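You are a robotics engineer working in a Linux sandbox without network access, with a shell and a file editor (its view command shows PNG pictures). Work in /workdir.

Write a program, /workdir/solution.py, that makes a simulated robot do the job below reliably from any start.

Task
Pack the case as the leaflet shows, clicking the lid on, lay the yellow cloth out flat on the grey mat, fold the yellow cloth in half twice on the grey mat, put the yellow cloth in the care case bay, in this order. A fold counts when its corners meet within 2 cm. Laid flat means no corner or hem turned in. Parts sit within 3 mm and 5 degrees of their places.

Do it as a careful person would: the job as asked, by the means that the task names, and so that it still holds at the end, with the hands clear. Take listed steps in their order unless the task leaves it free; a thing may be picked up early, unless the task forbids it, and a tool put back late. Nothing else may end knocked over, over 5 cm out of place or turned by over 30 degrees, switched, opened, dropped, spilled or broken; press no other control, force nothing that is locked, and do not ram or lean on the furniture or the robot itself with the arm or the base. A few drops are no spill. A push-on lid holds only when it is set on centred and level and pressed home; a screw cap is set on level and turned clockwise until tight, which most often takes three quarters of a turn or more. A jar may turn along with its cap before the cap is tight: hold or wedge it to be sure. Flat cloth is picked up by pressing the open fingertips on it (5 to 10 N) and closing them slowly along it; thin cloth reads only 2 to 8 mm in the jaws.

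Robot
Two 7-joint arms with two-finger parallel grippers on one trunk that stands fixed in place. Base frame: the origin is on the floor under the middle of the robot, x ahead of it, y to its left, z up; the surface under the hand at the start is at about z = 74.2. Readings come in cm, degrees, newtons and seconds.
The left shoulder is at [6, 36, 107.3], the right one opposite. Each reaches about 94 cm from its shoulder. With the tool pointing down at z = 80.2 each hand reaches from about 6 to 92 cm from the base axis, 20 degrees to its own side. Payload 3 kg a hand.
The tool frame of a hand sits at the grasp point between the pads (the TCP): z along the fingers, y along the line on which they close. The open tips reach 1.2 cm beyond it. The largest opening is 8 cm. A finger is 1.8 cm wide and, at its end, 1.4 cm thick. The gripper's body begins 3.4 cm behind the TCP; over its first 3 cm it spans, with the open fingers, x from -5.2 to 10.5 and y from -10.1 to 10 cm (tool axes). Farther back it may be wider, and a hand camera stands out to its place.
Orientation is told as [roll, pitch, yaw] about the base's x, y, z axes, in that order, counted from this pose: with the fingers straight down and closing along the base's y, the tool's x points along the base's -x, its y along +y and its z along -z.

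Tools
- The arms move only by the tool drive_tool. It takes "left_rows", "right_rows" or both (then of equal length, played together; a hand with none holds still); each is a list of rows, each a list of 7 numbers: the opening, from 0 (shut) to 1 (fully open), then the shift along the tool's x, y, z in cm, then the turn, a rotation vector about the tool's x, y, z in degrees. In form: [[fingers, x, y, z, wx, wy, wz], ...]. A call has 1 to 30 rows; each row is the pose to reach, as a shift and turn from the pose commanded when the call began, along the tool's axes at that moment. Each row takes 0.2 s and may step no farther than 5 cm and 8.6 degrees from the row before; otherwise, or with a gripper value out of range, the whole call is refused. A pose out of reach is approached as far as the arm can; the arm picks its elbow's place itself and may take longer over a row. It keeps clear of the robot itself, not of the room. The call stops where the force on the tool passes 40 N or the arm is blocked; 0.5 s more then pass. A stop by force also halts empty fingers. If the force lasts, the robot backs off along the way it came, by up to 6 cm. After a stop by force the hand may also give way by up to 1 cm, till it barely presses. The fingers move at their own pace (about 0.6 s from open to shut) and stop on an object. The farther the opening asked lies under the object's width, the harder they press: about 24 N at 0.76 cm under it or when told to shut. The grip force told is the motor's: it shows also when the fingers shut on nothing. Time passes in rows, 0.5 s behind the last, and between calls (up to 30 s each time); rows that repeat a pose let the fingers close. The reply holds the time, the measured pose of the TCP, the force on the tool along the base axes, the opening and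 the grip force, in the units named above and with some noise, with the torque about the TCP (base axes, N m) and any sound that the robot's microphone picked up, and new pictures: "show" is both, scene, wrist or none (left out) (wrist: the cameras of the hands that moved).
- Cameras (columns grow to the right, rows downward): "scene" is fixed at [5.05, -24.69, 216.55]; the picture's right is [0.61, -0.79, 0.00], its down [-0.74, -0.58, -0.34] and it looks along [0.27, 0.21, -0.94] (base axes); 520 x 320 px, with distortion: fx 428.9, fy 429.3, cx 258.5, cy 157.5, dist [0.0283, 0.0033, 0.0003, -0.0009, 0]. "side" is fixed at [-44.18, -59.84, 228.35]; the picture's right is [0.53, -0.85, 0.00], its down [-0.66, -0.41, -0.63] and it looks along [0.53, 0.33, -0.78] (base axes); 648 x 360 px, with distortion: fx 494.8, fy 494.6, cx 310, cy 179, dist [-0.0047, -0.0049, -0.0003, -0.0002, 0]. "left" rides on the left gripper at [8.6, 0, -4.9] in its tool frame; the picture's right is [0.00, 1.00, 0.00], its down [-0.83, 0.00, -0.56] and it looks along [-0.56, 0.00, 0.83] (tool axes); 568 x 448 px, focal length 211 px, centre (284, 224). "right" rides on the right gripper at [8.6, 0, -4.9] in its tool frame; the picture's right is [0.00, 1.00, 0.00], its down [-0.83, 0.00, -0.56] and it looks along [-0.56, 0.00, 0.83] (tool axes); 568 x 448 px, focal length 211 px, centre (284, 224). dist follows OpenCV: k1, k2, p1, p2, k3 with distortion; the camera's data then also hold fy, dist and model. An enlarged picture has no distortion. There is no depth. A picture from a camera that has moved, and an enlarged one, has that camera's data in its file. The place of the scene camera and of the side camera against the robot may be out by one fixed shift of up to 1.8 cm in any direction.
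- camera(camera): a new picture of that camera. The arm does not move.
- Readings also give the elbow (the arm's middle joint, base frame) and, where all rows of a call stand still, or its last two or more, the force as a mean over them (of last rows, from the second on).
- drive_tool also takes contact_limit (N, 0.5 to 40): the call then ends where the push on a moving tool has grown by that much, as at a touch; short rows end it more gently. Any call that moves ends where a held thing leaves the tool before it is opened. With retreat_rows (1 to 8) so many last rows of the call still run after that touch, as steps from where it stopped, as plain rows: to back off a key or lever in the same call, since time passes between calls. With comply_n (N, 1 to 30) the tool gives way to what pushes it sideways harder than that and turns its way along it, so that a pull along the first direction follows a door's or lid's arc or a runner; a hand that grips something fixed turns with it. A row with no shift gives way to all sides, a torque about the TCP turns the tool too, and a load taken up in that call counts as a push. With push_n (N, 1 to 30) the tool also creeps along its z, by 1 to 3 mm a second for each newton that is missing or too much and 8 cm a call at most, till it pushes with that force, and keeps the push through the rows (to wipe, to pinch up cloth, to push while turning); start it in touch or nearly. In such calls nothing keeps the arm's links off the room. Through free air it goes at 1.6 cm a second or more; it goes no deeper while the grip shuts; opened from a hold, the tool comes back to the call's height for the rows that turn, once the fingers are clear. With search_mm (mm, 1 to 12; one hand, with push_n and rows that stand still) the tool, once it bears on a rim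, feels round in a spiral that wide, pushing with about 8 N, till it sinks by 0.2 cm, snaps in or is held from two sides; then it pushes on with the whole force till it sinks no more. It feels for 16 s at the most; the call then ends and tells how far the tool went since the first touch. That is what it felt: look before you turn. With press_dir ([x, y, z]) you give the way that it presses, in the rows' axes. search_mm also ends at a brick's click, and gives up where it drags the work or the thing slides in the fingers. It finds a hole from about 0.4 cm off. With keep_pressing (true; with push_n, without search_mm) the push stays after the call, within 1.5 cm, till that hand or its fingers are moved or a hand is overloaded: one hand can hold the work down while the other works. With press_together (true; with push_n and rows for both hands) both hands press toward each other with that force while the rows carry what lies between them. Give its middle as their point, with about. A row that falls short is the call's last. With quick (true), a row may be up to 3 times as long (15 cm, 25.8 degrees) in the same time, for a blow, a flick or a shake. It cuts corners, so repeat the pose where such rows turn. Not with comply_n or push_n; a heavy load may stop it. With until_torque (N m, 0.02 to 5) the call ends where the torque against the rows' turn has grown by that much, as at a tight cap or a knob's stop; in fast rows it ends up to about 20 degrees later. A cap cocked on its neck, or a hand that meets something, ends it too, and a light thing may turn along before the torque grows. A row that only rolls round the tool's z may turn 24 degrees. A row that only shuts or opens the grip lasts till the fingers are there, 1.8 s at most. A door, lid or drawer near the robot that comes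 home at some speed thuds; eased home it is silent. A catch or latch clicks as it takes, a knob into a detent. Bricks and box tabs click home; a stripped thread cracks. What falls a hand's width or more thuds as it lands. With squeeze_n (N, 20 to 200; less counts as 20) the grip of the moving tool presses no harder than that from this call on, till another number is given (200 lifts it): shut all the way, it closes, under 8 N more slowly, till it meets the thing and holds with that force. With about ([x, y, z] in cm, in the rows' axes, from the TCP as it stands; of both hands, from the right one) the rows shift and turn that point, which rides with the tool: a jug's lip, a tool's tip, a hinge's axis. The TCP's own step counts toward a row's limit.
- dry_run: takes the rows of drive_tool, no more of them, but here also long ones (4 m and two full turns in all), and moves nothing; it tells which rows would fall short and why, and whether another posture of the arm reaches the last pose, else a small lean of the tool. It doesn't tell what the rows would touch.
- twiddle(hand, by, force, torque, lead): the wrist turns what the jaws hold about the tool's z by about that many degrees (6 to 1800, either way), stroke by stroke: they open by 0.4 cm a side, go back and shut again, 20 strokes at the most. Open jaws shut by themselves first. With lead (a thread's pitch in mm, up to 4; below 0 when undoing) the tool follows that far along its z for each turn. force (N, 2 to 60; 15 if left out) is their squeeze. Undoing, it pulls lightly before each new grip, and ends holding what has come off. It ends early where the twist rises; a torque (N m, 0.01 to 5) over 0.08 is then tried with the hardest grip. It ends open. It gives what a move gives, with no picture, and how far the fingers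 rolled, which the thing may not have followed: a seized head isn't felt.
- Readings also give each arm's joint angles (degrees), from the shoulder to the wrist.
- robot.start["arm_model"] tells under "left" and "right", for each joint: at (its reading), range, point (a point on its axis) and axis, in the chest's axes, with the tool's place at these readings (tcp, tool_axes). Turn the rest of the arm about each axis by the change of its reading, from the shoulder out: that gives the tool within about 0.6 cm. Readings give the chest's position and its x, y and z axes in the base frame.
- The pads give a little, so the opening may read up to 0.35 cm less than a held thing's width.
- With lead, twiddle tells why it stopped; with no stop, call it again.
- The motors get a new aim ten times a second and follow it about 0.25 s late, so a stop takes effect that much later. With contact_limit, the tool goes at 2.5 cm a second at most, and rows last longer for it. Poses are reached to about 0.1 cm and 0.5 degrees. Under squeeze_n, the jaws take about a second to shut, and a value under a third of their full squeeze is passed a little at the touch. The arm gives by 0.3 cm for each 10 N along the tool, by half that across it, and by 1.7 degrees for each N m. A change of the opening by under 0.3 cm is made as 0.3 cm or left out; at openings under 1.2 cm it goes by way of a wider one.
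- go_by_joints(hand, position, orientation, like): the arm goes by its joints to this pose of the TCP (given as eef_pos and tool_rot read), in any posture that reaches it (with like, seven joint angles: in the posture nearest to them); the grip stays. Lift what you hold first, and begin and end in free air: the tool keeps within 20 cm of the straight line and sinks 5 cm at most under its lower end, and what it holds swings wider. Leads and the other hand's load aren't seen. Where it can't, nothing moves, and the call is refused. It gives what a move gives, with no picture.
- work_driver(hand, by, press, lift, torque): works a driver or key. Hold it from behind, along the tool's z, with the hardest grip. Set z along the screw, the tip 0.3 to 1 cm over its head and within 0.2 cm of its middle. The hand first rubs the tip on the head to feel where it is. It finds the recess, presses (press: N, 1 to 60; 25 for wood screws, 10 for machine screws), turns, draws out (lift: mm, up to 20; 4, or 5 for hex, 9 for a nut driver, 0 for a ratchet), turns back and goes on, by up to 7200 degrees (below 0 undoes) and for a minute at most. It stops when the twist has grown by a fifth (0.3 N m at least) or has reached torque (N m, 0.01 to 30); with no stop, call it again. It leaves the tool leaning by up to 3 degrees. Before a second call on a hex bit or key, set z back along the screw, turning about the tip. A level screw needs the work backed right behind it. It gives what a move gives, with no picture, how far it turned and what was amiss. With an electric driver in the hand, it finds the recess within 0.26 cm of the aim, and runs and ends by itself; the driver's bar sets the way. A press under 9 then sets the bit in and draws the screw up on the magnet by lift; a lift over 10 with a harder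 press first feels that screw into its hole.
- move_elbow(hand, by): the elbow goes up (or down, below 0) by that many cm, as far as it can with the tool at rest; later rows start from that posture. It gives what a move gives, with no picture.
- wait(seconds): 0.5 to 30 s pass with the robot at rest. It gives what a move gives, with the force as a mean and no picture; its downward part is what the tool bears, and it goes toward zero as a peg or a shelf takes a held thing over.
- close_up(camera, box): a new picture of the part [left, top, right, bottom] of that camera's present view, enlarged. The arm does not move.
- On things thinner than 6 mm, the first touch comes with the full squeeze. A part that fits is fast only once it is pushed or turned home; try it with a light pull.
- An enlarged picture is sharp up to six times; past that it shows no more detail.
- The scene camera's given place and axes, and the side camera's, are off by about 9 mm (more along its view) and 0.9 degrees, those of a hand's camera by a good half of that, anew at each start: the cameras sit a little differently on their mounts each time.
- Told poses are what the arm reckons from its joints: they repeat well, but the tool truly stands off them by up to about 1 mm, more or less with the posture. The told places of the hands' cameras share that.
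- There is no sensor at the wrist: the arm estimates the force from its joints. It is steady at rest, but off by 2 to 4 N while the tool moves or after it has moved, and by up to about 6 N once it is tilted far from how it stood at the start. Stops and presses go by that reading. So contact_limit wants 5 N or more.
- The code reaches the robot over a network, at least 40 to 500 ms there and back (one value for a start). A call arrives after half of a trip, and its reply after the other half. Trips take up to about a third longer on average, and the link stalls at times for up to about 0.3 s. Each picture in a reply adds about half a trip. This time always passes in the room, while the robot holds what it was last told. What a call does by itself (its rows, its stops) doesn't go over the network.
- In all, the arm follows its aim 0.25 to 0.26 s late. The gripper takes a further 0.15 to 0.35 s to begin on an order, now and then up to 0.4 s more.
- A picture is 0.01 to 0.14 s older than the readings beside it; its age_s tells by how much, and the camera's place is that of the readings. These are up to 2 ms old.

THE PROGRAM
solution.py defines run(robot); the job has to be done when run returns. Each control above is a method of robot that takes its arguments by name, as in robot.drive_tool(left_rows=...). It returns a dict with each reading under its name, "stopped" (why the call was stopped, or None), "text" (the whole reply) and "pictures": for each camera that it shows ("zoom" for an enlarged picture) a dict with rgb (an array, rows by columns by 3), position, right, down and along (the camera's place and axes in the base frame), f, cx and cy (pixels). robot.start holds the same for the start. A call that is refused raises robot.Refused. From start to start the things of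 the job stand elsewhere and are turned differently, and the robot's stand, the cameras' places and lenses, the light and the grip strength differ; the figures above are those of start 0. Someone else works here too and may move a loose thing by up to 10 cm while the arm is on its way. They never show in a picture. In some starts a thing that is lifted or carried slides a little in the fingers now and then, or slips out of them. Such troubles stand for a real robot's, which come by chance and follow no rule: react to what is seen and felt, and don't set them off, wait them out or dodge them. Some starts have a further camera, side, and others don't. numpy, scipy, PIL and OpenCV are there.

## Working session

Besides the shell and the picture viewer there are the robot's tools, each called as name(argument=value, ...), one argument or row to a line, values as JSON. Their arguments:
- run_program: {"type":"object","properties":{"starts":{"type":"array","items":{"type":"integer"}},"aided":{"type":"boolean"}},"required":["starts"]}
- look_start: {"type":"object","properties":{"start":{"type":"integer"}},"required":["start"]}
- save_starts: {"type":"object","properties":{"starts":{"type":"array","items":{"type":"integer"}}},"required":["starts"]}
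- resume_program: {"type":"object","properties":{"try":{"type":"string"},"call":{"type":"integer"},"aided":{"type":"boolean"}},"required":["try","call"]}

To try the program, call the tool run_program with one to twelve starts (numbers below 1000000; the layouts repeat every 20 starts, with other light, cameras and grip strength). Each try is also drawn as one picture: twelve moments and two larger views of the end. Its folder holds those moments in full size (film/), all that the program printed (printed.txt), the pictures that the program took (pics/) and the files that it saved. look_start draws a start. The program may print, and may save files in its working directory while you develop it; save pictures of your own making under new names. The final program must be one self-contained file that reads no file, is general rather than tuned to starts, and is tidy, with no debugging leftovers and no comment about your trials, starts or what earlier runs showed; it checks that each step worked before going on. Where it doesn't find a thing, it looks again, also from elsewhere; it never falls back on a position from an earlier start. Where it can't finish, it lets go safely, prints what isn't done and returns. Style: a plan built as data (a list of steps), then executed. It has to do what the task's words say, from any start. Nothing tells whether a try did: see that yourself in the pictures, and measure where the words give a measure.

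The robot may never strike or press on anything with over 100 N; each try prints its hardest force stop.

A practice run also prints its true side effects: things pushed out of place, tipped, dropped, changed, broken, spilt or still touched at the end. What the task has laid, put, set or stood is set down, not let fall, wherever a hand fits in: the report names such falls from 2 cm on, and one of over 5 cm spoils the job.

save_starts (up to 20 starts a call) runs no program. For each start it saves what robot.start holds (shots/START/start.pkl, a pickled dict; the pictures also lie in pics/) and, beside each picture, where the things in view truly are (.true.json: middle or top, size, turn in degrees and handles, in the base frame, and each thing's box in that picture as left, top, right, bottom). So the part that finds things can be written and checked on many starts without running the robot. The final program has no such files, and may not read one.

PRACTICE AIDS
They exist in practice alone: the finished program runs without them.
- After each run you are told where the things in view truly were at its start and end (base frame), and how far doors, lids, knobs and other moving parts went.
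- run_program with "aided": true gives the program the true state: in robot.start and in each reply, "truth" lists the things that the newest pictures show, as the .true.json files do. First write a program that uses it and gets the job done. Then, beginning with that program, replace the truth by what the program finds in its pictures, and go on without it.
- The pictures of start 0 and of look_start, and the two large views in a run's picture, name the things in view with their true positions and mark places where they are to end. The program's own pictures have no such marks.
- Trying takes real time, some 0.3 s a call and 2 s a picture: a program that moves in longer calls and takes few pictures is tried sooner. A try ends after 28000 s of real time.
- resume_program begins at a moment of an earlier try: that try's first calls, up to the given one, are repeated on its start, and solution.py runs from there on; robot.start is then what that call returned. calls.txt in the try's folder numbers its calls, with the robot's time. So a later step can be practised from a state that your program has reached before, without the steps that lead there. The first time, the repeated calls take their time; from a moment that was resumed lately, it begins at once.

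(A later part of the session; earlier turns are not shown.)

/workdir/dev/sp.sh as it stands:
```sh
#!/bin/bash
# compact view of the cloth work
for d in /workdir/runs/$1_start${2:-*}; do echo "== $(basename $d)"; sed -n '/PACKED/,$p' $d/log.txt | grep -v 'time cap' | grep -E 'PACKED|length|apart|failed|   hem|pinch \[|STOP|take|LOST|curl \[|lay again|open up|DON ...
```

run_program(
  starts=[60,61,62,63,64,66,68,71,72,77,85,98],
  aided=true,
)

```text
start 60: the program ran to its end; ended at 1116 s after 479 calls; force stops 0; side effects: none; picture: runs/103_start60/film.png
truly, at the start (base frame, cm): polish bottle middle [37.8, 37.2, 78.4], turned -79.0 degrees; wax tin middle [44.9, 41.0, 75.8], turned 169.0 degrees; rouge stick middle [46.4, 23.5, 77.0], turned -100.0 degrees; wax brush middle [54.3, 19.7, 77.8], turned 28.0 degrees; red lid middle [35.2, 18.0, 74.6], turned -126.0 degrees; yellow cloth middle [58.6, 31.5, 75.8], its own corners [[55.6, 42.4, 74.1], [55.5, 33.3, 74.1], [69.1, 23.7, 74.1], [48.5, 27.6, 74.1]], 30% lying open; grey mat top [51.0, -3.5, 74.2], turned -90.0 degrees; care case bay top [44.1, -36.0, 74.6], turned -90.0 degrees; pine care case middle [48.0, -36.0, 75.7], turned -90.0 degrees; leaflet middle [79.4, -28.9, 87.3], turned -107.0 degrees
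truly, at the end (base frame, cm): polish bottle middle [58.0, -27.5, 78.9], turned -79.0 degrees; wax tin middle [58.0, -34.1, 76.4], turned -41.0 degrees; rouge stick middle [57.9, -40.2, 77.6], turned -100.0 degrees; wax brush middle [57.9, -45.1, 78.4], turned 70.0 degrees; red lid middle [58.0, -34.1, 77.9], turned -126.0 degrees; yellow cloth middle [36.1, 5.2, 75.3], its own corners [[35.0, 19.9, 74.1], [42.9, 3.8, 74.3], [41.9, -7.8, 75.2], [40.4, 3.6, 75.1]], 29% lying open; grey mat top [51.0, -3.5, 74.2], turned -90.0 degrees; care case bay top [44.0, -36.0, 74.6], turned -90.0 degrees; pine care case middle [48.0, -36.0, 75.7], turned -90.0 degrees
Could not lay the cloth out flat on the mat: time cap.
Could not lay the cloth out flat on the mat: time cap.
Could not lay the cloth out flat on the mat: time cap.
Could not lay the cloth out flat on the mat: time cap.
Could not lay the cloth out flat on the mat: time cap.
Could not lay the cloth out flat on the mat: time cap.
Could not lay the cloth out flat on the mat: time cap.
Not done: lay the cloth out flat on the mat; fold the cloth in half; fold the cloth in half again; put the cloth in the bay.

start 61: the program ran to its end; ended at 1270 s after 599 calls; force stops 3, the hardest at 40 N; side effects: none; picture: runs/103_start61/film.png
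truly, at the start (base frame, cm): polish bottle middle [37.3, 26.9, 78.4], turned 141.0 degrees; wax tin middle [50.1, 24.1, 75.8], turned -174.0 degrees; rouge stick middle [46.9, 15.7, 77.0], turned 0.0 degrees; wax brush middle [57.0, 41.8, 77.8], turned -5.0 degrees; red lid middle [40.0, 19.2, 74.6], turned 136.0 degrees; yellow cloth middle [67.3, 26.6, 75.8], its own corners [[66.8, 38.0, 74.1], [64.7, 29.4, 74.6], [75.9, 17.9, 74.1], [64.3, 23.5, 74.1]], 26% lying open; grey mat top [56.0, -8.5, 74.2], turned -90.0 degrees; care case bay top [49.1, -41.0, 74.6], turned -90.0 degrees; leaflet middle [84.8, -26.7, 87.3], turned -101.0 degrees; pine care case middle [53.0, -41.0, 75.7], turned -90.0 degrees
truly, at the end (base frame, cm): polish bottle middle [62.9, -32.4, 78.9], turned 142.0 degrees; wax tin middle [63.0, -39.0, 76.4], turned 57.0 degrees; rouge stick middle [62.9, -45.1, 77.6], turned 1.0 degrees; wax brush middle [62.9, -50.0, 78.4], turned -4.0 degrees; red lid middle [63.0, -39.0, 77.9], turned 156.0 degrees; yellow cloth middle [48.8, 6.2, 75.1], its own corners [[52.9, 1.9, 76.6], [45.1, -11.2, 75.2], [55.0, 0.3, 75.9], [51.8, 19.1, 74.6]], 45% lying open; grey mat top [56.0, -8.5, 74.2], turned -90.0 degrees; care case bay top [49.0, -41.0, 74.6], turned -90.0 degrees; pine care case middle [53.0, -41.0, 75.7], turned -90.0 degrees
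Could not lay the cloth out flat on the mat: time cap.
Could not lay the cloth out flat on the mat: time cap.
Could not lay the cloth out flat on the mat: time cap.
Could not lay the cloth out flat on the mat: time cap.
Could not lay the cloth out flat on the mat: time cap.
Could not lay the cloth out flat on the mat: time cap.
Could not lay the cloth out flat on the mat: time cap.
Not done: lay the cloth out flat on the mat; fold the cloth in half; fold the cloth in half again; put the cloth in the bay.

start 62: the program ran to its end; ended at 1023 s after 463 calls; force stops 8, the hardest at 40 N; side effects: none; picture: runs/103_start62/film.png
truly, at the start (base frame, cm): polish bottle middle [33.0, 26.7, 78.4], turned -7.0 degrees; wax tin middle [34.6, 38.3, 75.8], turned -123.0 degrees; rouge stick middle [49.3, 21.5, 77.0], turned -122.0 degrees; wax brush middle [46.2, 16.4, 77.8], turned -159.0 degrees; red lid middle [36.5, 18.3, 74.6], turned -36.0 degrees; yellow cloth middle [63.1, 24.0, 75.8], its own corners [[60.5, 36.4, 74.1], [61.2, 27.0, 74.1], [71.1, 18.2, 74.1], [72.2, 18.9, 74.1]], 23% lying open; grey mat top [51.0, -8.5, 74.2], turned -90.0 degrees; care case bay top [44.1, -41.0, 74.6], turned -90.0 degrees
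truly, at the end (base frame, cm): polish bottle middle [58.1, -32.3, 78.9], turned -7.0 degrees; wax tin middle [58.1, -38.9, 76.4], turned 14.0 degrees; rouge stick middle [58.0, -45.0, 77.6], turned -123.0 degrees; wax brush middle [58.1, -49.9, 78.4], turned 166.0 degrees; red lid middle [58.1, -38.9, 77.9], turned -136.0 degrees; yellow cloth middle [50.6, -6.1, 74.3], its own corners [[35.9, 8.2, 74.5], [36.1, -21.0, 74.5], [65.7, -20.4, 74.7], [64.5, 8.0, 74.3]], 100% lying open; grey mat top [51.0, -8.5, 74.2], turned -90.0 degrees; care case bay top [44.1, -41.0, 74.6], turned -90.0 degrees; pine care case middle [48.0, -41.0, 75.7], turned -90.0 degrees
Could not lay the cloth out flat on the mat: time cap.
Could not lay the cloth out flat on the mat: time cap.
Could not lay the cloth out flat on the mat: time cap.
Could not lay the cloth out flat on the mat: time cap.
Could not lay the cloth out flat on the mat: time cap.
Could not lay the cloth out flat on the mat: time cap.
Could not lay the cloth out flat on the mat: time cap.
Not done: lay the cloth out flat on the mat; fold the cloth in half; fold the cloth in half again; put the cloth in the bay.

start 63: the program ran to its end; ended at 1134 s after 493 calls; force stops 0; side effects: none; picture: runs/103_start63/film.png
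truly, at the start (base frame, cm): polish bottle middle [63.3, 25.2, 78.4], turned -7.0 degrees; wax tin middle [40.9, 22.5, 75.8], turned 0.0 degrees; rouge stick middle [45.1, 37.7, 77.0], turned 1.0 degrees; wax brush middle [51.7, 29.8, 77.8], turned -151.0 degrees; red lid middle [43.5, 30.4, 74.6], turned 31.0 degrees; yellow cloth middle [73.1, 35.9, 75.9], its own corners [[72.0, 48.5, 74.5], [69.4, 39.0, 75.8], [81.6, 27.6, 74.1], [68.7, 32.2, 74.1]], 22% lying open; grey mat top [61.0, 1.5, 74.2], turned -90.0 degrees; care case bay top [54.1, -31.0, 74.6], turned -90.0 degrees; pine care case middle [58.0, -31.0, 75.7], turned -90.0 degrees
truly, at the end (base frame, cm): polish bottle middle [68.1, -22.4, 78.9], turned -7.0 degrees; wax tin middle [68.1, -29.0, 76.4], turned 1.0 degrees; rouge stick middle [68.0, -35.1, 77.6], turned 2.0 degrees; wax brush middle [68.0, -40.0, 78.4], turned -150.0 degrees; red lid middle [68.1, -29.0, 77.9], turned 34.0 degrees; yellow cloth middle [56.6, 1.8, 75.0], its own corners [[57.4, -8.9, 74.4], [71.6, 12.1, 75.5], [44.2, 13.6, 75.3], [48.8, -10.5, 74.5]], 62% lying open; grey mat top [61.0, 1.5, 74.2], turned -90.0 degrees; care case bay top [54.1, -31.0, 74.6], turned -90.0 degrees
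Could not lay the cloth out flat on the mat: time cap.
Could not lay the cloth out flat on the mat: time cap.
Could not lay the cloth out flat on the mat: time cap.
Could not lay the cloth out flat on the mat: time cap.
Could not lay the cloth out flat on the mat: time cap.
Could not lay the cloth out flat on the mat: time cap.
Could not lay the cloth out flat on the mat: time cap.
Not done: lay the cloth out flat on the mat; fold the cloth in half; fold the cloth in half again; put the cloth in the bay.

start 64: the program ran to its end; ended at 1228 s after 567 calls; force stops 1, the hardest at 40 N; side effects: none; picture: runs/103_start64/film.png
truly, at the start (base frame, cm): polish bottle middle [34.4, 31.3, 78.4], turned 97.0 degrees; wax tin middle [31.8, 9.9, 75.8], turned 87.0 degrees; rouge stick middle [53.9, 8.3, 77.0], turned 69.0 degrees; wax brush middle [47.4, 15.8, 77.8], turned -155.0 degrees; red lid middle [39.7, 13.4, 74.6], turned 93.0 degrees; yellow cloth middle [60.4, 19.4, 76.1], its own corners [[56.4, 30.2, 74.1], [56.2, 20.6, 74.6], [70.2, 15.6, 74.1], [53.8, 10.5, 74.1]], 25% lying open; grey mat top [51.0, -13.5, 74.2], turned -90.0 degrees; care case bay top [44.1, -46.0, 74.6], turned -90.0 degrees; leaflet middle [80.3, -47.3, 87.3], turned -93.0 degrees; pine care case middle [48.0, -46.0, 75.7], turned -90.0 degrees
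truly, at the end (base frame, cm): polish bottle middle [58.0, -37.4, 78.9], turned 103.0 degrees; wax tin middle [58.1, -44.0, 76.4], turned 88.0 degrees; rouge stick middle [58.0, -50.1, 77.6], turned 33.0 degrees; wax brush middle [58.1, -55.1, 78.4], turned -165.0 degrees; red lid middle [58.1, -44.0, 77.9], turned 74.0 degrees; yellow cloth middle [52.4, -8.2, 74.4], its own corners [[66.4, 6.1, 74.1], [65.9, -18.8, 74.3], [38.3, -22.9, 74.3], [37.5, 5.7, 74.1]], 97% lying open; grey mat top [51.0, -13.5, 74.2], turned -90.0 degrees; care case bay top [44.1, -46.0, 74.6], turned -90.0 degrees; pine care case middle [48.1, -46.0, 75.7], turned -90.0 degrees
Could not fold the cloth in half again: the corners of the cloth do not meet.
Could not lay the cloth out flat on the mat: time cap.
Could not lay the cloth out flat on the mat: time cap.
Could not lay the cloth out flat on the mat: time cap.
Could not lay the cloth out flat on the mat: time cap.
Could not lay the cloth out flat on the mat: time cap.
Could not lay the cloth out flat on the mat: time cap.
Not done: lay the cloth out flat on the mat; fold the cloth in half; fold the cloth in half again; put the cloth in the bay.

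start 66: the program ran to its end; ended at 1135 s after 509 calls; force stops 0; side effects: none; picture: runs/103_start66/film.png
truly, at the start (base frame, cm): polish bottle middle [42.6, 40.1, 78.4], turned 128.0 degrees; wax tin middle [53.2, 22.8, 75.8], turned -165.0 degrees; rouge stick middle [52.3, 30.7, 77.0], turned 33.0 degrees; wax brush middle [45.3, 49.5, 77.8], turned 98.0 degrees; red lid middle [44.7, 32.1, 74.6], turned 33.0 degrees; yellow cloth middle [62.4, 35.7, 76.0], its own corners [[59.2, 47.8, 74.4], [59.8, 36.9, 74.3], [73.1, 30.6, 74.1], [53.3, 32.4, 74.1]], 29% lying open; grey mat top [56.0, 1.5, 74.2], turned -90.0 degrees; care case bay top [49.1, -31.0, 74.6], turned -90.0 degrees; pine care case middle [53.0, -31.0, 75.7], turned -90.0 degrees; leaflet middle [84.6, -25.9, 87.3], turned -97.0 degrees
truly, at the end (base frame, cm): polish bottle middle [63.0, -22.3, 78.9], turned 128.0 degrees; wax tin middle [63.1, -29.0, 76.4], turned 145.0 degrees; rouge stick middle [63.0, -35.1, 77.6], turned 34.0 degrees; wax brush middle [63.0, -39.9, 78.4], turned 99.0 degrees; red lid middle [63.1, -29.0, 77.9], turned 56.0 degrees; yellow cloth middle [62.5, -2.7, 74.7], its own corners [[43.8, -12.3, 74.3], [69.6, -10.9, 74.5], [70.4, 14.6, 74.3], [71.5, -9.5, 74.3]], 47% lying open; grey mat top [56.0, 1.5, 74.2], turned -90.0 degrees; care case bay top [49.1, -31.0, 74.6], turned -90.0 degrees; pine care case middle [53.0, -31.0, 75.7], turned -90.0 degrees
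Could not put the cloth in the bay: the corners of the cloth do not meet.
Could not lay the cloth out flat on the mat: time cap.
Could not lay the cloth out flat on the mat: time cap.
Could not lay the cloth out flat on the mat: time cap.
Could not lay the cloth out flat on the mat: time cap.
Could not lay the cloth out flat on the mat: time cap.
Could not lay the cloth out flat on the mat: time cap.
Not done: lay the cloth out flat on the mat; fold the cloth in half; fold the cloth in half again; put the cloth in the bay.

start 68: the program ran to its end; ended at 744 s after 335 calls; force stops 1, the hardest at 40 N; side effects: none; picture: runs/103_start68/film.png
truly, at the start (base frame, cm): polish bottle middle [39.2, 32.8, 78.4], turned -4.0 degrees; wax tin middle [33.6, 7.4, 75.8], turned 56.0 degrees; rouge stick middle [29.1, 17.1, 77.0], turned -134.0 degrees; wax brush middle [47.7, 32.6, 77.8], turned -133.0 degrees; red lid middle [42.6, 18.5, 74.6], turned -93.0 degrees; yellow cloth middle [57.8, 19.0, 76.3], its own corners [[51.4, 28.2, 74.1], [56.8, 20.7, 74.3], [68.1, 16.8, 74.1], [57.9, 16.8, 81.8]], 21% lying open; care case bay top [39.1, -46.0, 74.6], turned -90.0 degrees; leaflet middle [77.4, -39.4, 87.3], turned -101.0 degrees; pine care case middle [43.0, -46.0, 75.7], turned -90.0 degrees
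truly, at the end (base frame, cm): polish bottle middle [52.9, -37.5, 78.9], turned -12.0 degrees; wax tin middle [53.0, -44.1, 76.4], turned 56.0 degrees; rouge stick middle [47.1, -19.5, 75.4], turned -89.0 degrees; wax brush middle [47.7, 32.6, 77.8], turned -133.0 degrees; red lid middle [53.0, -44.1, 77.9], turned -93.0 degrees; yellow cloth middle [57.8, 19.0, 76.3], its own corners [[51.4, 28.2, 74.1], [56.8, 20.7, 74.3], [68.1, 16.8, 74.1], [57.9, 16.8, 81.8]], 21% lying open; grey mat top [46.0, -13.5, 74.2], turned -90.0 degrees; care case bay top [39.0, -46.0, 74.6], turned -90.0 degrees; pine care case middle [42.9, -46.0, 75.7], turned -90.0 degrees
Could not pack the rouge stick: the rouge stick could not be picked up.
Not done: pack the rouge stick; pack the wax brush; lay the cloth out flat on the mat; fold the cloth in half; fold the cloth in half again; put the cloth in the bay.

start 71: the program ran to its end; ended at 1099 s after 506 calls; force stops 1, the hardest at 40 N; side effects: none; picture: runs/103_start71/film.png
truly, at the start (base frame, cm): polish bottle middle [40.5, 31.8, 78.4], turned -170.0 degrees; wax tin middle [42.5, 18.3, 75.8], turned 30.0 degrees; rouge stick middle [33.3, 2.8, 77.0], turned -67.0 degrees; wax brush middle [33.2, 15.1, 77.8], turned 154.0 degrees; red lid middle [31.4, 9.0, 74.6], turned -81.0 degrees; yellow cloth middle [51.9, 19.4, 76.1], its own corners [[48.3, 30.5, 74.1], [48.0, 20.4, 75.5], [61.7, 16.5, 74.1], [43.1, 12.5, 74.1]], 27% lying open; grey mat top [46.0, -18.5, 74.2], turned -90.0 degrees; care case bay top [39.1, -51.0, 74.6], turned -90.0 degrees; leaflet middle [80.3, -42.3, 87.3], turned -94.0 degrees; pine care case middle [43.0, -51.0, 75.7], turned -90.0 degrees
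truly, at the end (base frame, cm): polish bottle middle [52.8, -42.3, 78.9], turned -170.0 degrees; wax tin middle [52.8, -49.0, 76.4], turned -141.0 degrees; rouge stick middle [52.7, -55.0, 77.6], turned -63.0 degrees; wax brush middle [52.6, -59.9, 78.4], turned 154.0 degrees; red lid middle [52.8, -49.0, 77.9], turned -83.0 degrees; yellow cloth middle [48.1, -7.1, 74.3], its own corners [[61.3, 6.2, 77.1], [33.8, 6.3, 75.1], [34.5, -22.3, 74.3], [62.5, -19.5, 74.3]], 95% lying open; grey mat top [46.0, -18.5, 74.2], turned -90.0 degrees; care case bay top [38.8, -50.8, 74.6], turned -91.0 degrees; pine care case middle [42.8, -50.8, 75.7], turned -91.0 degrees
Could not fold the cloth in half again: the corners of the cloth do not meet.
Could not lay the cloth out flat on the mat: time cap.
Could not lay the cloth out flat on the mat: time cap.
Could not lay the cloth out flat on the mat: time cap.
Could not lay the cloth out flat on the mat: time cap.
Could not lay the cloth out flat on the mat: time cap.
Could not lay the cloth out flat on the mat: time cap.
Not done: lay the cloth out flat on the mat; fold the cloth in half; fold the cloth in half again; put the cloth in the bay.

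start 72: the program ran to its end; ended at 1129 s after 552 calls; force stops 2, the hardest at 40 N; side effects: none; picture: runs/103_start72/film.png
truly, at the start (base frame, cm): polish bottle middle [46.3, 13.5, 78.4], turned 70.0 degrees; wax tin middle [36.3, 15.0, 75.8], turned -177.0 degrees; rouge stick middle [50.1, 7.6, 77.0], turned 98.0 degrees; wax brush middle [54.9, 11.0, 77.8], turned 166.0 degrees; red lid middle [35.4, 4.6, 74.6], turned 115.0 degrees; yellow cloth middle [68.0, 17.3, 75.8], its own corners [[64.8, 30.5, 74.8], [64.4, 19.1, 75.4], [78.5, 9.2, 74.1], [60.7, 16.9, 74.1]], 30% lying open; grey mat top [56.0, -18.5, 74.2], turned -90.0 degrees; care case bay top [49.1, -51.0, 74.6], turned -90.0 degrees; pine care case middle [53.0, -51.0, 75.7], turned -90.0 degrees; leaflet middle [88.0, -52.9, 87.3], turned -85.0 degrees
truly, at the end (base frame, cm): polish bottle middle [62.9, -42.2, 78.9], turned 79.0 degrees; wax tin middle [63.0, -48.8, 76.4], turned -177.0 degrees; rouge stick middle [63.0, -54.9, 77.6], turned 98.0 degrees; wax brush middle [63.0, -59.9, 78.4], turned 166.0 degrees; red lid middle [63.0, -48.8, 77.9], turned 115.0 degrees; yellow cloth middle [58.0, -9.2, 74.5], its own corners [[71.5, 5.6, 74.1], [70.3, -21.1, 74.5], [45.3, -25.0, 74.4], [43.3, 3.1, 74.7]], 90% lying open; grey mat top [56.0, -18.5, 74.2], turned -90.0 degrees; care case bay top [49.0, -50.9, 74.6], turned -90.0 degrees; pine care case middle [53.0, -50.9, 75.7], turned -90.0 degrees
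Could not fold the cloth in half again: the corners of the cloth do not meet.
Could not lay the cloth out flat on the mat: time cap.
Could not lay the cloth out flat on the mat: time cap.
Could not lay the cloth out flat on the mat: time cap.
Could not lay the cloth out flat on the mat: time cap.
Could not lay the cloth out flat on the mat: time cap.
Could not lay the cloth out flat on the mat: time cap.
Not done: lay the cloth out flat on the mat; fold the cloth in half; fold the cloth in half again; put the cloth in the bay.

start 77: the program ran to its end; ended at 1232 s after 577 calls; force stops 0; side effects: none; picture: runs/103_start77/film.png
truly, at the start (base frame, cm): polish bottle middle [51.5, 10.8, 78.4], turned -168.0 degrees; wax tin middle [41.4, 16.5, 75.8], turned 177.0 degrees; rouge stick middle [42.0, 5.9, 77.0], turned -105.0 degrees; wax brush middle [46.0, 28.5, 77.8], turned 4.0 degrees; red lid middle [51.6, 1.7, 74.8], turned 53.0 degrees; yellow cloth middle [67.3, 19.4, 75.7], its own corners [[66.4, 30.3, 74.1], [64.6, 21.2, 74.1], [78.0, 12.3, 74.1], [56.1, 14.7, 74.1]], 33% lying open; grey mat top [61.0, -18.5, 74.2], turned -90.0 degrees; care case bay top [54.1, -51.0, 74.6], turned -90.0 degrees
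truly, at the end (base frame, cm): polish bottle middle [68.1, -42.3, 78.9], turned -167.0 degrees; wax tin middle [68.1, -49.0, 76.4], turned -163.0 degrees; rouge stick middle [68.0, -55.0, 77.6], turned -104.0 degrees; wax brush middle [68.0, -59.9, 78.4], turned 6.0 degrees; red lid middle [68.1, -49.0, 77.9], turned -57.0 degrees; yellow cloth middle [62.3, -8.1, 74.4], its own corners [[75.7, -22.9, 74.7], [76.0, 4.0, 74.4], [49.0, 7.1, 74.6], [47.5, -21.4, 75.4]], 96% lying open; grey mat top [61.0, -18.5, 74.2], turned -90.0 degrees; care case bay top [54.1, -51.0, 74.6], turned -90.0 degrees; pine care case middle [58.0, -51.0, 75.7], turned -90.0 degrees
Could not fold the cloth in half again: the corners of the cloth do not meet.
Could not lay the cloth out flat on the mat: time cap.
Could not lay the cloth out flat on the mat: time cap.
Could not lay the cloth out flat on the mat: time cap.
Could not lay the cloth out flat on the mat: time cap.
Could not lay the cloth out flat on the mat: time cap.
Could not lay the cloth out flat on the mat: time cap.
Not done: lay the cloth out flat on the mat; fold the cloth in half; fold the cloth in half again; put the cloth in the bay.

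start 85: the program ran to its end; ended at 1000 s after 463 calls; force stops 0; side effects: none; picture: runs/103_start85/film.png
truly, at the start (base frame, cm): polish bottle middle [57.5, 39.1, 78.4], turned 156.0 degrees; wax tin middle [51.6, 24.8, 75.8], turned -152.0 degrees; rouge stick middle [54.3, 34.0, 77.0], turned 98.0 degrees; wax brush middle [60.4, 20.5, 77.8], turned -131.0 degrees; red lid middle [42.4, 21.0, 74.6], turned -146.0 degrees; yellow cloth middle [67.4, 28.1, 75.9], its own corners [[64.9, 39.4, 74.1], [64.1, 29.2, 74.1], [77.6, 22.0, 74.1], [59.1, 21.8, 74.8]], 28% lying open; grey mat top [61.0, -3.5, 74.2], turned -90.0 degrees; care case bay top [54.1, -36.0, 74.6], turned -90.0 degrees; pine care case middle [58.0, -36.0, 75.7], turned -90.0 degrees
truly, at the end (base frame, cm): polish bottle middle [68.0, -27.7, 78.9], turned 136.0 degrees; wax tin middle [68.0, -34.3, 76.4], turned -153.0 degrees; rouge stick middle [67.8, -40.5, 77.6], turned 99.0 degrees; wax brush middle [67.7, -45.3, 78.4], turned -151.0 degrees; red lid middle [68.0, -34.3, 77.9], turned -147.0 degrees; yellow cloth middle [53.7, -36.6, 75.0], its own corners [[60.7, -30.3, 75.3], [60.5, -30.0, 74.7], [60.4, -30.3, 74.7], [60.5, -30.3, 75.8]], 25% lying open; grey mat top [61.0, -3.5, 74.2], turned -90.0 degrees; care case bay top [54.0, -36.0, 74.6], turned -91.0 degrees; pine care case middle [57.9, -36.1, 75.7], turned -91.0 degrees
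The job is done.

start 98: the program ran to its end; ended at 1005 s after 495 calls; force stops 0; side effects: none; picture: runs/103_start98/film.png
truly, at the start (base frame, cm): polish bottle middle [55.7, 20.2, 78.4], turned 29.0 degrees; wax tin middle [51.8, 30.8, 75.8], turned 109.0 degrees; rouge stick middle [69.6, 19.0, 77.0], turned 81.0 degrees; wax brush middle [61.9, 39.5, 77.8], turned -44.0 degrees; red lid middle [47.8, 21.3, 74.6], turned -117.0 degrees; yellow cloth middle [72.7, 28.9, 76.0], its own corners [[70.0, 39.6, 74.1], [68.3, 30.0, 74.1], [84.3, 23.8, 74.1], [66.4, 21.3, 74.1]], 28% lying open; grey mat top [66.0, -3.5, 74.2], turned -90.0 degrees; care case bay top [59.1, -36.0, 74.6], turned -90.0 degrees
truly, at the end (base frame, cm): polish bottle middle [73.0, -27.4, 78.9], turned 29.0 degrees; wax tin middle [73.1, -34.0, 76.4], turned 162.0 degrees; rouge stick middle [73.0, -40.1, 77.6], turned 31.0 degrees; wax brush middle [73.0, -45.0, 78.4], turned -56.0 degrees; red lid middle [73.1, -34.0, 77.9], turned -117.0 degrees; yellow cloth middle [68.7, -3.2, 74.6], its own corners [[56.6, -19.2, 74.3], [56.7, 8.4, 74.3], [81.1, 10.3, 74.4], [79.4, -15.2, 74.9]], 80% lying open; grey mat top [66.0, -3.5, 74.2], turned -90.0 degrees; care case bay top [59.1, -36.0, 74.6], turned -90.0 degrees; pine care case middle [63.0, -36.0, 75.7], turned -90.0 degrees
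Could not lay the cloth out flat on the mat: time cap.
Could not lay the cloth out flat on the mat: time cap.
Could not lay the cloth out flat on the mat: time cap.
Could not lay the cloth out flat on the mat: time cap.
Could not lay the cloth out flat on the mat: time cap.
Could not lay the cloth out flat on the mat: time cap.
Could not lay the cloth out flat on the mat: time cap.
Not done: lay the cloth out flat on the mat; fold the cloth in half; fold the cloth in half again; put the cloth in the bay.
```

```bash
cd /workdir; dev/sp.sh 103 | cut -c1-1100
```

```text
== 103_start60
 PACKED@419|S0.3|OPEN|L-135 c2 0.4=0.2|len 33.88|R90 c0 5.4=0.28|apart 22.54|R135 c1 1.9=0.23|S0.43|OPEN|L45 c0 0.2=0.2|len 30.45|R90 c2 5.0|STOPheld=0.8|STOP other arm|STOP other arm|apart 18.14|FAIL|S0.54|OPEN|L-180 c0 7.5=0.23|len 26.2|L-90 c2 0.2=0.0|CLOTH LOST L 45.66 4.74 76.1|L-135 c2 0.2=0.2|len 31.65|R90 c0 5.6=0.2|apart 22.54|R135 c3 0.4=0.0|R90 c3 0.3=0.25|S0.41|OPEN|L-135 c0 0.6=0.23|len 29.23|R90 c2 5.7=0.3|apart 14.54|FAIL|
== 103_start61
 PACKED@306|S0.25|OPEN|L-135 c2 0.2=0.21|len 34.8|R90 c0 5.7=0.25|apart 22.3|R135 c1 0.2=0.0|CLOTH LOST R 55.23 1.33 76.2|R90 c1 0.3=0.21|S0.48|OPEN|L0 c3 1.8=0.2|len 28.66|L-90 c1 1.9=0.21|len 31.22|R90 c3 4.5=0.21|apart 25.22|R135 c0 0.3=0.0|R90 c0 0.2=0.0|R-180 c0 0.2=0.21|S0.95|STOP 40 N|S1.0|S0.99|c1.36|curl 70.28 -21.85 -0.2 true 0 0.5|c1.48|c0.06|S0.98|c0.7|curl 69.64 -22.38 -0.06 true 0 0.4|c1.59|c0.06|S0.97|c0.7|curl 69.65 -22.39 -0.1 true 0 0.3|c1.42|c0.09|S1.0|c0.52|curl 67.37 -21.98 -0.04 true 0 0.3|c1.56|curl 38.38 7.52 -0.12 true 2 0.3|S0.99|c0.46|curl 67.36 -21.99 -0.1 true 0 0.3|c1.45|curl 38.38 7.5 -0.17 true 2 0.4|S1.0|c0.52|curl 73.41 -21.96 -0.14 true 0 0.4|c1.53|c0.0|S0.99|c0.49|curl 73.39 -21.96 -0.14 true 0 0.4|c1.45|curl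 46.2 9.26 -0.02 true 2 0.2|S0.99|c0.43|curl 67.58 -21.94 -0.02 true 0 0.3|c1.41|curl 38.38 7.41 -0.12 true 2 0.3|S0.99|c0.45|curl 67.59 -21.94 -0.04 true 0 0.3|c1.46|curl 38.33 7.39 -0.07 true 2 0.2|AGAIN 0 -1 0.58T|L-135 c2 0.1=0.22|R135 c3 1.3|STOPheld=0.08|R135 c3 0.4|STOP 40 N=0.0|R135 c3 0.3|STOP 40 N=0.0|R135 c3 0.3=0.2|STOPheld|lost101|
== 103_start62
 PACKED@354|S0.22|OPEN|L-135 c3 0.3=0.0|L-90 c3 0.3=0.21|len 30.43|R90 c1 5.7=0.21|apart 21.94|R135 c2 0.1=0.17|S0.9|S0.99|S1.0|c0.42|c0.44|c1.4|c0.19|S1.0|c0.39|c0.46|c1.35|c0.19|S0.99|c0.38|c0.47|c0.64|c0.23|S1.0|c0.42|c0.53|c1.22|c0.12|S1.0|c0.41|c0.49|c1.29|c0.15|S1.01|c0.43|c0.36|c1.32|c0.17|S1.0|c0.39|c0.32|c0.43|c0.2|S1.01|c0.3|c0.33|c0.59|c0.18|AGAIN 0 -1 0.66T|L-90 c0 0.4=0.0|CLOTH LOST L 38.33 5.95 76.2|L-135 c0 0.2|STOP 40 N=0.07|L-90 c0 0.1|STOP 40 N=0.0|CLOTH LOST L 38.49 5.32 76.4|L-180 c0 0.2|STOP 40 N|STOP 40 N=0.0|FAIL|
== 103_start63
 PACKED@404|S0.21|OPEN|L-135 c2 0.3=0.0|L-90 c2 0.2=0.0|L-180 c2 0.2=0.0|L-135 c2 0.2=0.22|len 32.83|R90 c0 5.7=0.18|apart 23.93|R135 c3 0.3=0.0|R90 c3 0.2=0.18|S0.92|S1.0|S1.0|c0.17|c0.62|c0.12|c1.26|S1.0|c0.18|c0.65|c0.11|c1.36|S1.0|c0.13|c0.6|c0.11|c0.78|S1.01|c0.08|c0.6|c0.11|c1.44|S1.0|c0.07|c0.53|c0.09|c1.13|S1.0|c0.18|c0.49|c0.11|c1.03|S1.0|curl 45.6 -11.97 -0.01 true 0 0.2|c0.54|c0.04|c1.44|S1.0|curl 45.62 -11.98 -0.0 true 0 0.2|c0.53|c0.04|c1.48|AGAIN 1 1 0.62T|L-135 c2 0.4=0.3|R90 c3 0.6=0.22|
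== 103_start64
 PACKED@375|S0.24|OPEN|L-135 c2 0.3=0.0|L-90 c2 0.2=0.0|L-180 c2 0.3=0.19|len 24.65|L-90 c0 0.2=0.0|L45 c0 0.2=0.23|len 26.44|L-90 c2 0.2=0.22|len 29.51|R90 c0 5.9=0.21|apart 23.66|R135 c3 0.2=1.08|S0.67|AGAIN 78 -1 1.06F|L90 c0 0.2=0.0|L45 c0 0.2=0.16|R90 c3 0.5=0.24|S0.94|S0.99|S1.0|c0.11|c0.39|c0.31|c0.03|DONE@836 FLAT=0.21 R 0.23|excess 0.84 0.19 0.97|DONE@886 in half=0.48 R 0.2|excess 1.29 1.26 0.88|TROUBLE@985 in half again the corners of do not meet|S0.26|OPEN|L45 c2 14.4=0.25|len 21.32|L0 c2 1.6|STOPheld=0.16|len 20.64|L-90 c0 0.3=0.2|len 34.24|R90 c2 5.2=0.19|apart 24.72|R135 c1 0.2|STOPheld=0.19|
== 103_start66
 PACKED@432|S0.3|OPEN|L-135 c2 0.7=0.17|len 33.67|R90 c0 5.5=0.21|apart 23.24|R135 c1 0.1=0.21|S0.68|AGAIN 85 -1 0.87F|L90 c0 0.2=0.21|R90 c1 0.3=0.21|S0.95|S1.01|S1.01|c0.37|c0.12|c0.45|c0.46|DONE@725 FLAT=0.21 R 0.21|excess 0.47 0.25 0.99|DONE@777 in half|STOPheld=0.32 R 0.21|excess 0.53 0.61 0.95|DONE@880 in half again|excess 0.6 0.54 0.95|STOPheld=0.0|excess 0.27 0.83 0.91|TROUBLE@913 in the bay the corners of do not meet|S0.24|OPEN|L45 c3 13.4|STOPheld=0.21|len 26.83|L-90 c2 0.2=0.17|len 33.82|R90 c0 5.4=0.21|apart 21.53|R135 c3 0.6=0.0|R90 c3 0.3=0.28|
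== 103_start68

== 103_start71
 PACKED@416|S0.26|OPEN|L-135 c3 0.2=0.22|len 31.03|R90 c1 5.7=0.22|apart 23.13|R90 c0 0.9|STOPheld=1.15|S0.9|AGAIN 0 -1 1.49F|L90 c2 0.4=0.0|L45 c2 0.3=0.19|R-90 c1 3.6=0.19|S0.9|S0.99|S0.99|c0.6|c0.33|c0.53|curl 31.56 -2.36 -0.03 true 2 0.3|DONE@734 FLAT=0.22 R 0.22|excess 0.47 0.11 0.99|DONE@782 in half=0.35 R 0.38|excess 1.86 0.29 0.98|TROUBLE@887 in half again the corners of do not meet|S0.28|OPEN|L-135 c1 18.8=0.19|len 17.96|L-90 c0 0.2=0.0|L45 c0 0.3=0.19|len 32.11|R90 c2 5.5=0.19|apart 22.96|R135 c3 0.2=0.22|
== 103_start72
 PACKED@249|S0.29|OPEN|L-135 c2 0.3=0.18|len 34.19|R90 c0 5.2=0.2|apart 20.73|R45 c1 0.6=0.29|S0.45|OPEN|L-135 c0 0.3|STOP 40 N=1.35|len 32.66|R90 c2 5.3=0.0|R135 c2 5.2=0.2|apart 22.59|R135 c1 0.2=0.24|S0.78|AGAIN 89 -1 1.77F|L90 c2 0.4=0.24|R90 c1 1.2=0.26|S0.95|S0.98|S1.0|c0.42|c0.1|c1.24|curl 41.56 -2.78 -0.09 true 2 0.3|S0.99|c0.45|c0.09|c0.73|curl 42.51 -2.17 -0.06 true 2 0.2|DONE@699 FLAT=0.21 R 0.21|excess 0.78 0.26 0.98|DONE@744 in half=0.32 R 0.26|excess 2.31 0.3 0.97|TROUBLE@859 in half again the corners of do not meet|S0.29|OPEN|L-135 c2 12.5=0.16|len 30.05|R90 c0 5.5=0.16|apart 22.49|R135 c1 0.3=0.12|R90 c1 0.2=0.24|S0.41|OPEN|L-135 c0 0.4=0.2|len 34.7|R90 c2 5.6=0.2|apart 22.61|R135 c1 0.2|STOPheld=0.27|
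== 103_start77
 PACKED@275|S0.31|OPEN|L-135 c2 0.2=0.0|L-90 c2 0.2=0.0|CLOTH LOST L 75.57 11.8 76.1|L-180 c2 0.4=0.24|len 29.04|R135 c0 5.8=0.24|apart 27.32|R135 c3 4.3=0.24|S0.36|OPEN|L90 c1 8.7=0.14|len 27.4|L-90 c2 0.7=0.18|len 33.62|R90 c0 5.8=0.17|apart 21.77|R135 c1 0.4=0.0|CLOTH LOST R 62.38 0.17 76.1|R45 c1 0.1=0.2|S0.73|AGAIN -6 -1 1.03F|L90 c3 0.2=0.22|R-90 c0 0.5=0.0|R135 c0 0.2=0.0|R-90 c0 0.3=0.42|S0.93|S0.98|S0.99|c0.38|c0.43|c0.44|c0.35|DONE@851 FLAT=0.22 R 0.22|excess 0.29 0.1 0.99|DONE@912 in half=0.27 R 0.22|excess 0.67 1.41 0.91|TROUBLE@1015 in half again the corners of do not meet|S0.26|OPEN|L-180 c2 19.3=0.0|L-45 c2 19.3=0.18|len 13.54|L-90 c1 0.3=0.21|len 32.9|R90 c3 6.5=0.22|apart 21.61|R90 c2 0.3=0.18|
== 103_start85
 PACKED@389|S0.3|OPEN|L-135 c2 0.2=0.0|L-90 c2 0.1=0.0|L-180 c2 0.3=0.2|len 33.69|R90 c0 5.6=0.2|apart 22.4|R135 c1 0.1=0.2|S0.54|AGAIN -1 1 2.08F|L-90 c2 0.3=0.17|R90 c1 0.5=0.23|S0.75|AGAIN -7 -1 2.3F|L90 c3 3.5=0.23|R-90 c0 1.2=0.17|S0.92|S0.99|S1.0|c0.51|c0.43|c0.31|c0.6|DONE@775 FLAT=0.23 R 0.23|excess 0.49 0.1 0.98|DONE@834 in half=0.55 R 0.2|excess 0.24 0.31 0.95|DONE@947 in half again|excess 0.3 0.31 0.95|STOPheld=0.41|excess 0.44 0.22 0.95|DONE@997 in the bay|
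== 103_start98
 PACKED@333|S0.29|OPEN|L-135 c2 0.2=0.2|len 34.45|R90 c0 5.5|STOPheld=0.19|apart 21.33|R135 c3 3.0=0.14|S0.81|AGAIN 0 -1 1.5F|L90 c1 1.5=0.19|R-90 c0 0.5=0.05|R135 c0 1.0=0.0|R-90 c0 0.4=0.0|R-180 c0 0.1=0.25|S0.84|S0.93|S0.93|S0.93|S0.93|S0.93|AGAIN -1 1 0.72F|L-45 c2 1.8=0.18|R-180 c3 3.7=0.0|R45 c3 1.4=0.0|R45 c3 1.7=0.22|S0.84|S0.91|S0.93|S0.93|S0.93|AGAIN -1 1 0.74F|L-45 c2 1.8=0.2|R-180 c3 3.7=0.0|R45 c3 1.5=0.18|
```

```bash
cd /workdir; cat > dev/fd.sh <<'E'
#!/bin/bash
for d in /workdir/runs/$1_start*; do grep -q FLAT $d/log.txt || continue; echo "== $(basename $d)"; awk '/FLAT/{on=1} on{print} /TROUBLE/{on=0}' $d/log.txt | grep -E 'pinch \[|bared|laid|excess|measure \[|toppled|TROUBLE|towed' | sed -E 's/\[\[.*\]\] [0-9.]+//' | cut -c1-110 | tr -s ' ' | awk '{$1="";$2="";printf "%s|",$0}' | sed "s/  */ /g; s/[()']//g"; echo; done
E
chmod +x dev/fd.sh; dev/fd.sh 103
```

```text
== 103_start64
 pinch [left, 0.21, right, 0.23]| laid 2.8 {12:0.4,03:0.7}| measure 1.7 {12:0.4,03:0.7}| excess [0.84 0.19] 0.97| bared 0.00 0.00 1.7 {12:0.4,03:0.7}| bared 1.33 0.71 1.2 {12:0.3,03:0.6}| pinch [left, 0.48, right, 0.2]| laid 3.5 {01:2.5,02:3.0,12:0.6,03:0.7,13:2.3,23:2.9}| toppled 3.7 {01:3.2,02:3.6,12:0.4,03:0.8,13:3.1,23:3.5}| measure 1.9 {01:3.2,02:3.6,12:0.4,03:0.7,13:3.1,23:3.5}| excess [1.29 1.26] 0.88| TROUBLE fold the cloth in half again the corners of the cloth do not meet|
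== 103_start66
 pinch [left, 0.21, right, 0.21]| laid 2.8 {01:0.6,23:0.6}| measure 1.2 {01:0.6,23:0.6}| excess [0.47 0.25] 0.99| bared 0.00 0.00 1.2 {01:0.6,23:0.6}| bared 1.33 0.69 1.2 {01:0.5,23:1.1}| pinch [left, 0.32, right, 0.21]| laid 3.8 {01:0.6,02:2.1,12:1.6}| toppled 3.8 {01:0.7,02:1.9,12:1.3}| measure 3.3 {01:0.5,02:1.9,12:1.5}| excess [0.53 0.61] 0.95| measure 3.3 {01:0.5,02:1.9,12:1.5}| excess [0.6 0.54] 0.95| pinch [right, 0.0]| measure 2.9 {01:0.6,02:1.8,12:1.4}| excess [0.27 0.83] 0.91| TROUBLE put the cloth in the bay the corners of the cloth do not meet|
== 103_start71
 pinch [left, 0.22, right, 0.22]| laid 2.8 {12:0.7,03:0.8}| measure 0.8 {12:0.6,03:0.8}| excess [0.47 0.11] 0.99| bared 0.00 0.00 0.8 {12:0.6,03:0.8}| bared 1.33 0.98 1.3 {12:0.6,03:1.0}| pinch [left, 0.35, right, 0.38]| laid 2.9 {01:3.7,02:3.8,12:0.2,03:0.8,13:3.3,23:3.4}| toppled 2.6 {01:3.7,02:3.8,12:0.2,03:0.8,13:3.2,23:3.3}| measure 1.6 {01:3.6,02:3.8,12:0.3,03:0.8,13:3.1,23:3.3}| excess [1.86 0.29] 0.98| TROUBLE fold the cloth in half again the corners of the cloth do not meet|
== 103_start72
 pinch [left, 0.21, right, 0.21]| laid 2.7 {12:0.9,03:0.6}| measure 1.7 {12:0.9,03:0.6}| excess [0.78 0.26] 0.98| bared 0.00 0.00 1.7 {12:0.9,03:0.6}| bared 1.33 0.36 0.8 {12:0.4,03:0.9}| bared 0.72 0.44 0.9 {12:0.5,03:0.8}| bared 0.64 0.43 0.9 {12:0.5,03:0.8}| pinch [left, 0.32, right, 0.26]| laid 3.6 {01:3.6,02:3.8,12:0.6,03:1.4,13:2.5,23:2.6}| toppled 3.2 {01:3.8,02:3.9,12:0.7,03:1.4,13:2.7,23:2.7}| measure 1.8 {01:3.8,02:3.9,12:0.7,03:1.4,13:2.7,23:2.8}| excess [2.31 0.3 ] 0.97| TROUBLE fold the cloth in half again the corners of the cloth do not meet|
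== 103_start77
 pinch [left, 0.22, right, 0.22]| laid 2.8 {12:0.6,03:0.7}| measure 1.2 {12:0.6,03:0.7}| excess [0.29 0.1 ] 0.99| bared 0.00 0.00 1.2 {12:0.6,03:0.7}| bared 1.33 1.04 1.2 {12:0.2,03:0.6}| pinch [left, 0.27, right, 0.22]| laid 3.1 {01:3.6,02:2.3,12:1.3,03:0.5,13:3.7,23:2.4}| toppled 2.8 {01:3.3,02:2.0,12:1.3,03:0.6,13:3.7,23:2.3}| measure 2.4 {01:3.3,02:2.0,12:1.3,03:0.7,13:3.5,23:2.2}| excess [0.67 1.41] 0.91| TROUBLE fold the cloth in half again the corners of the cloth do not meet|
== 103_start85
 pinch [left, 0.23, right, 0.23]| laid 2.8 {12:1.2,03:0.8}| measure 1.8 {12:1.3,03:0.8}| excess [0.49 0.1 ] 0.98| bared 0.00 0.00 1.8 {12:1.3,03:0.8}| bared 1.33 0.74 1.8 {12:1.4,03:0.7}| pinch [left, 0.55, right, 0.2]| laid 3.7 {01:0.3,02:3.6,12:3.5,03:0.9,13:1.2,23:3.7}| toppled 3.4 {01:0.5,02:3.6,12:3.4,03:0.7,13:1.1,23:3.7}| measure 3.1 {01:0.5,02:3.6,12:3.4,03:0.8,13:1.2,23:3.6}| excess [0.24 0.31] 0.95| measure 3.1 {01:0.5,02:3.6,12:3.4,03:0.8,13:1.2,23:3.6}| excess [0.3 0.31] 0.95| pinch [right, 0.41]| towed 3.7 {01:0.4,02:3.6,12:3.4,03:0.8,13:1.1,23:4.0}| towed 4.3 {01:0.5,02:3.4,12:3.3,03:0.9,13:1.3,23:3.6}| towed 3.8 {01:0.7,02:0.7,12:0.4,03:0.4,13:1.1,23:1.0}| toppled 3.6 {01:0.7,02:0.7,12:0.3,03:0.5,13:1.2,23:1.1}| measure 3.3 {01:0.7,02:0.7,12:0.3,03:0.5,13:1.1,23:1.1}| excess [0.44 0.22] 0.95|
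```

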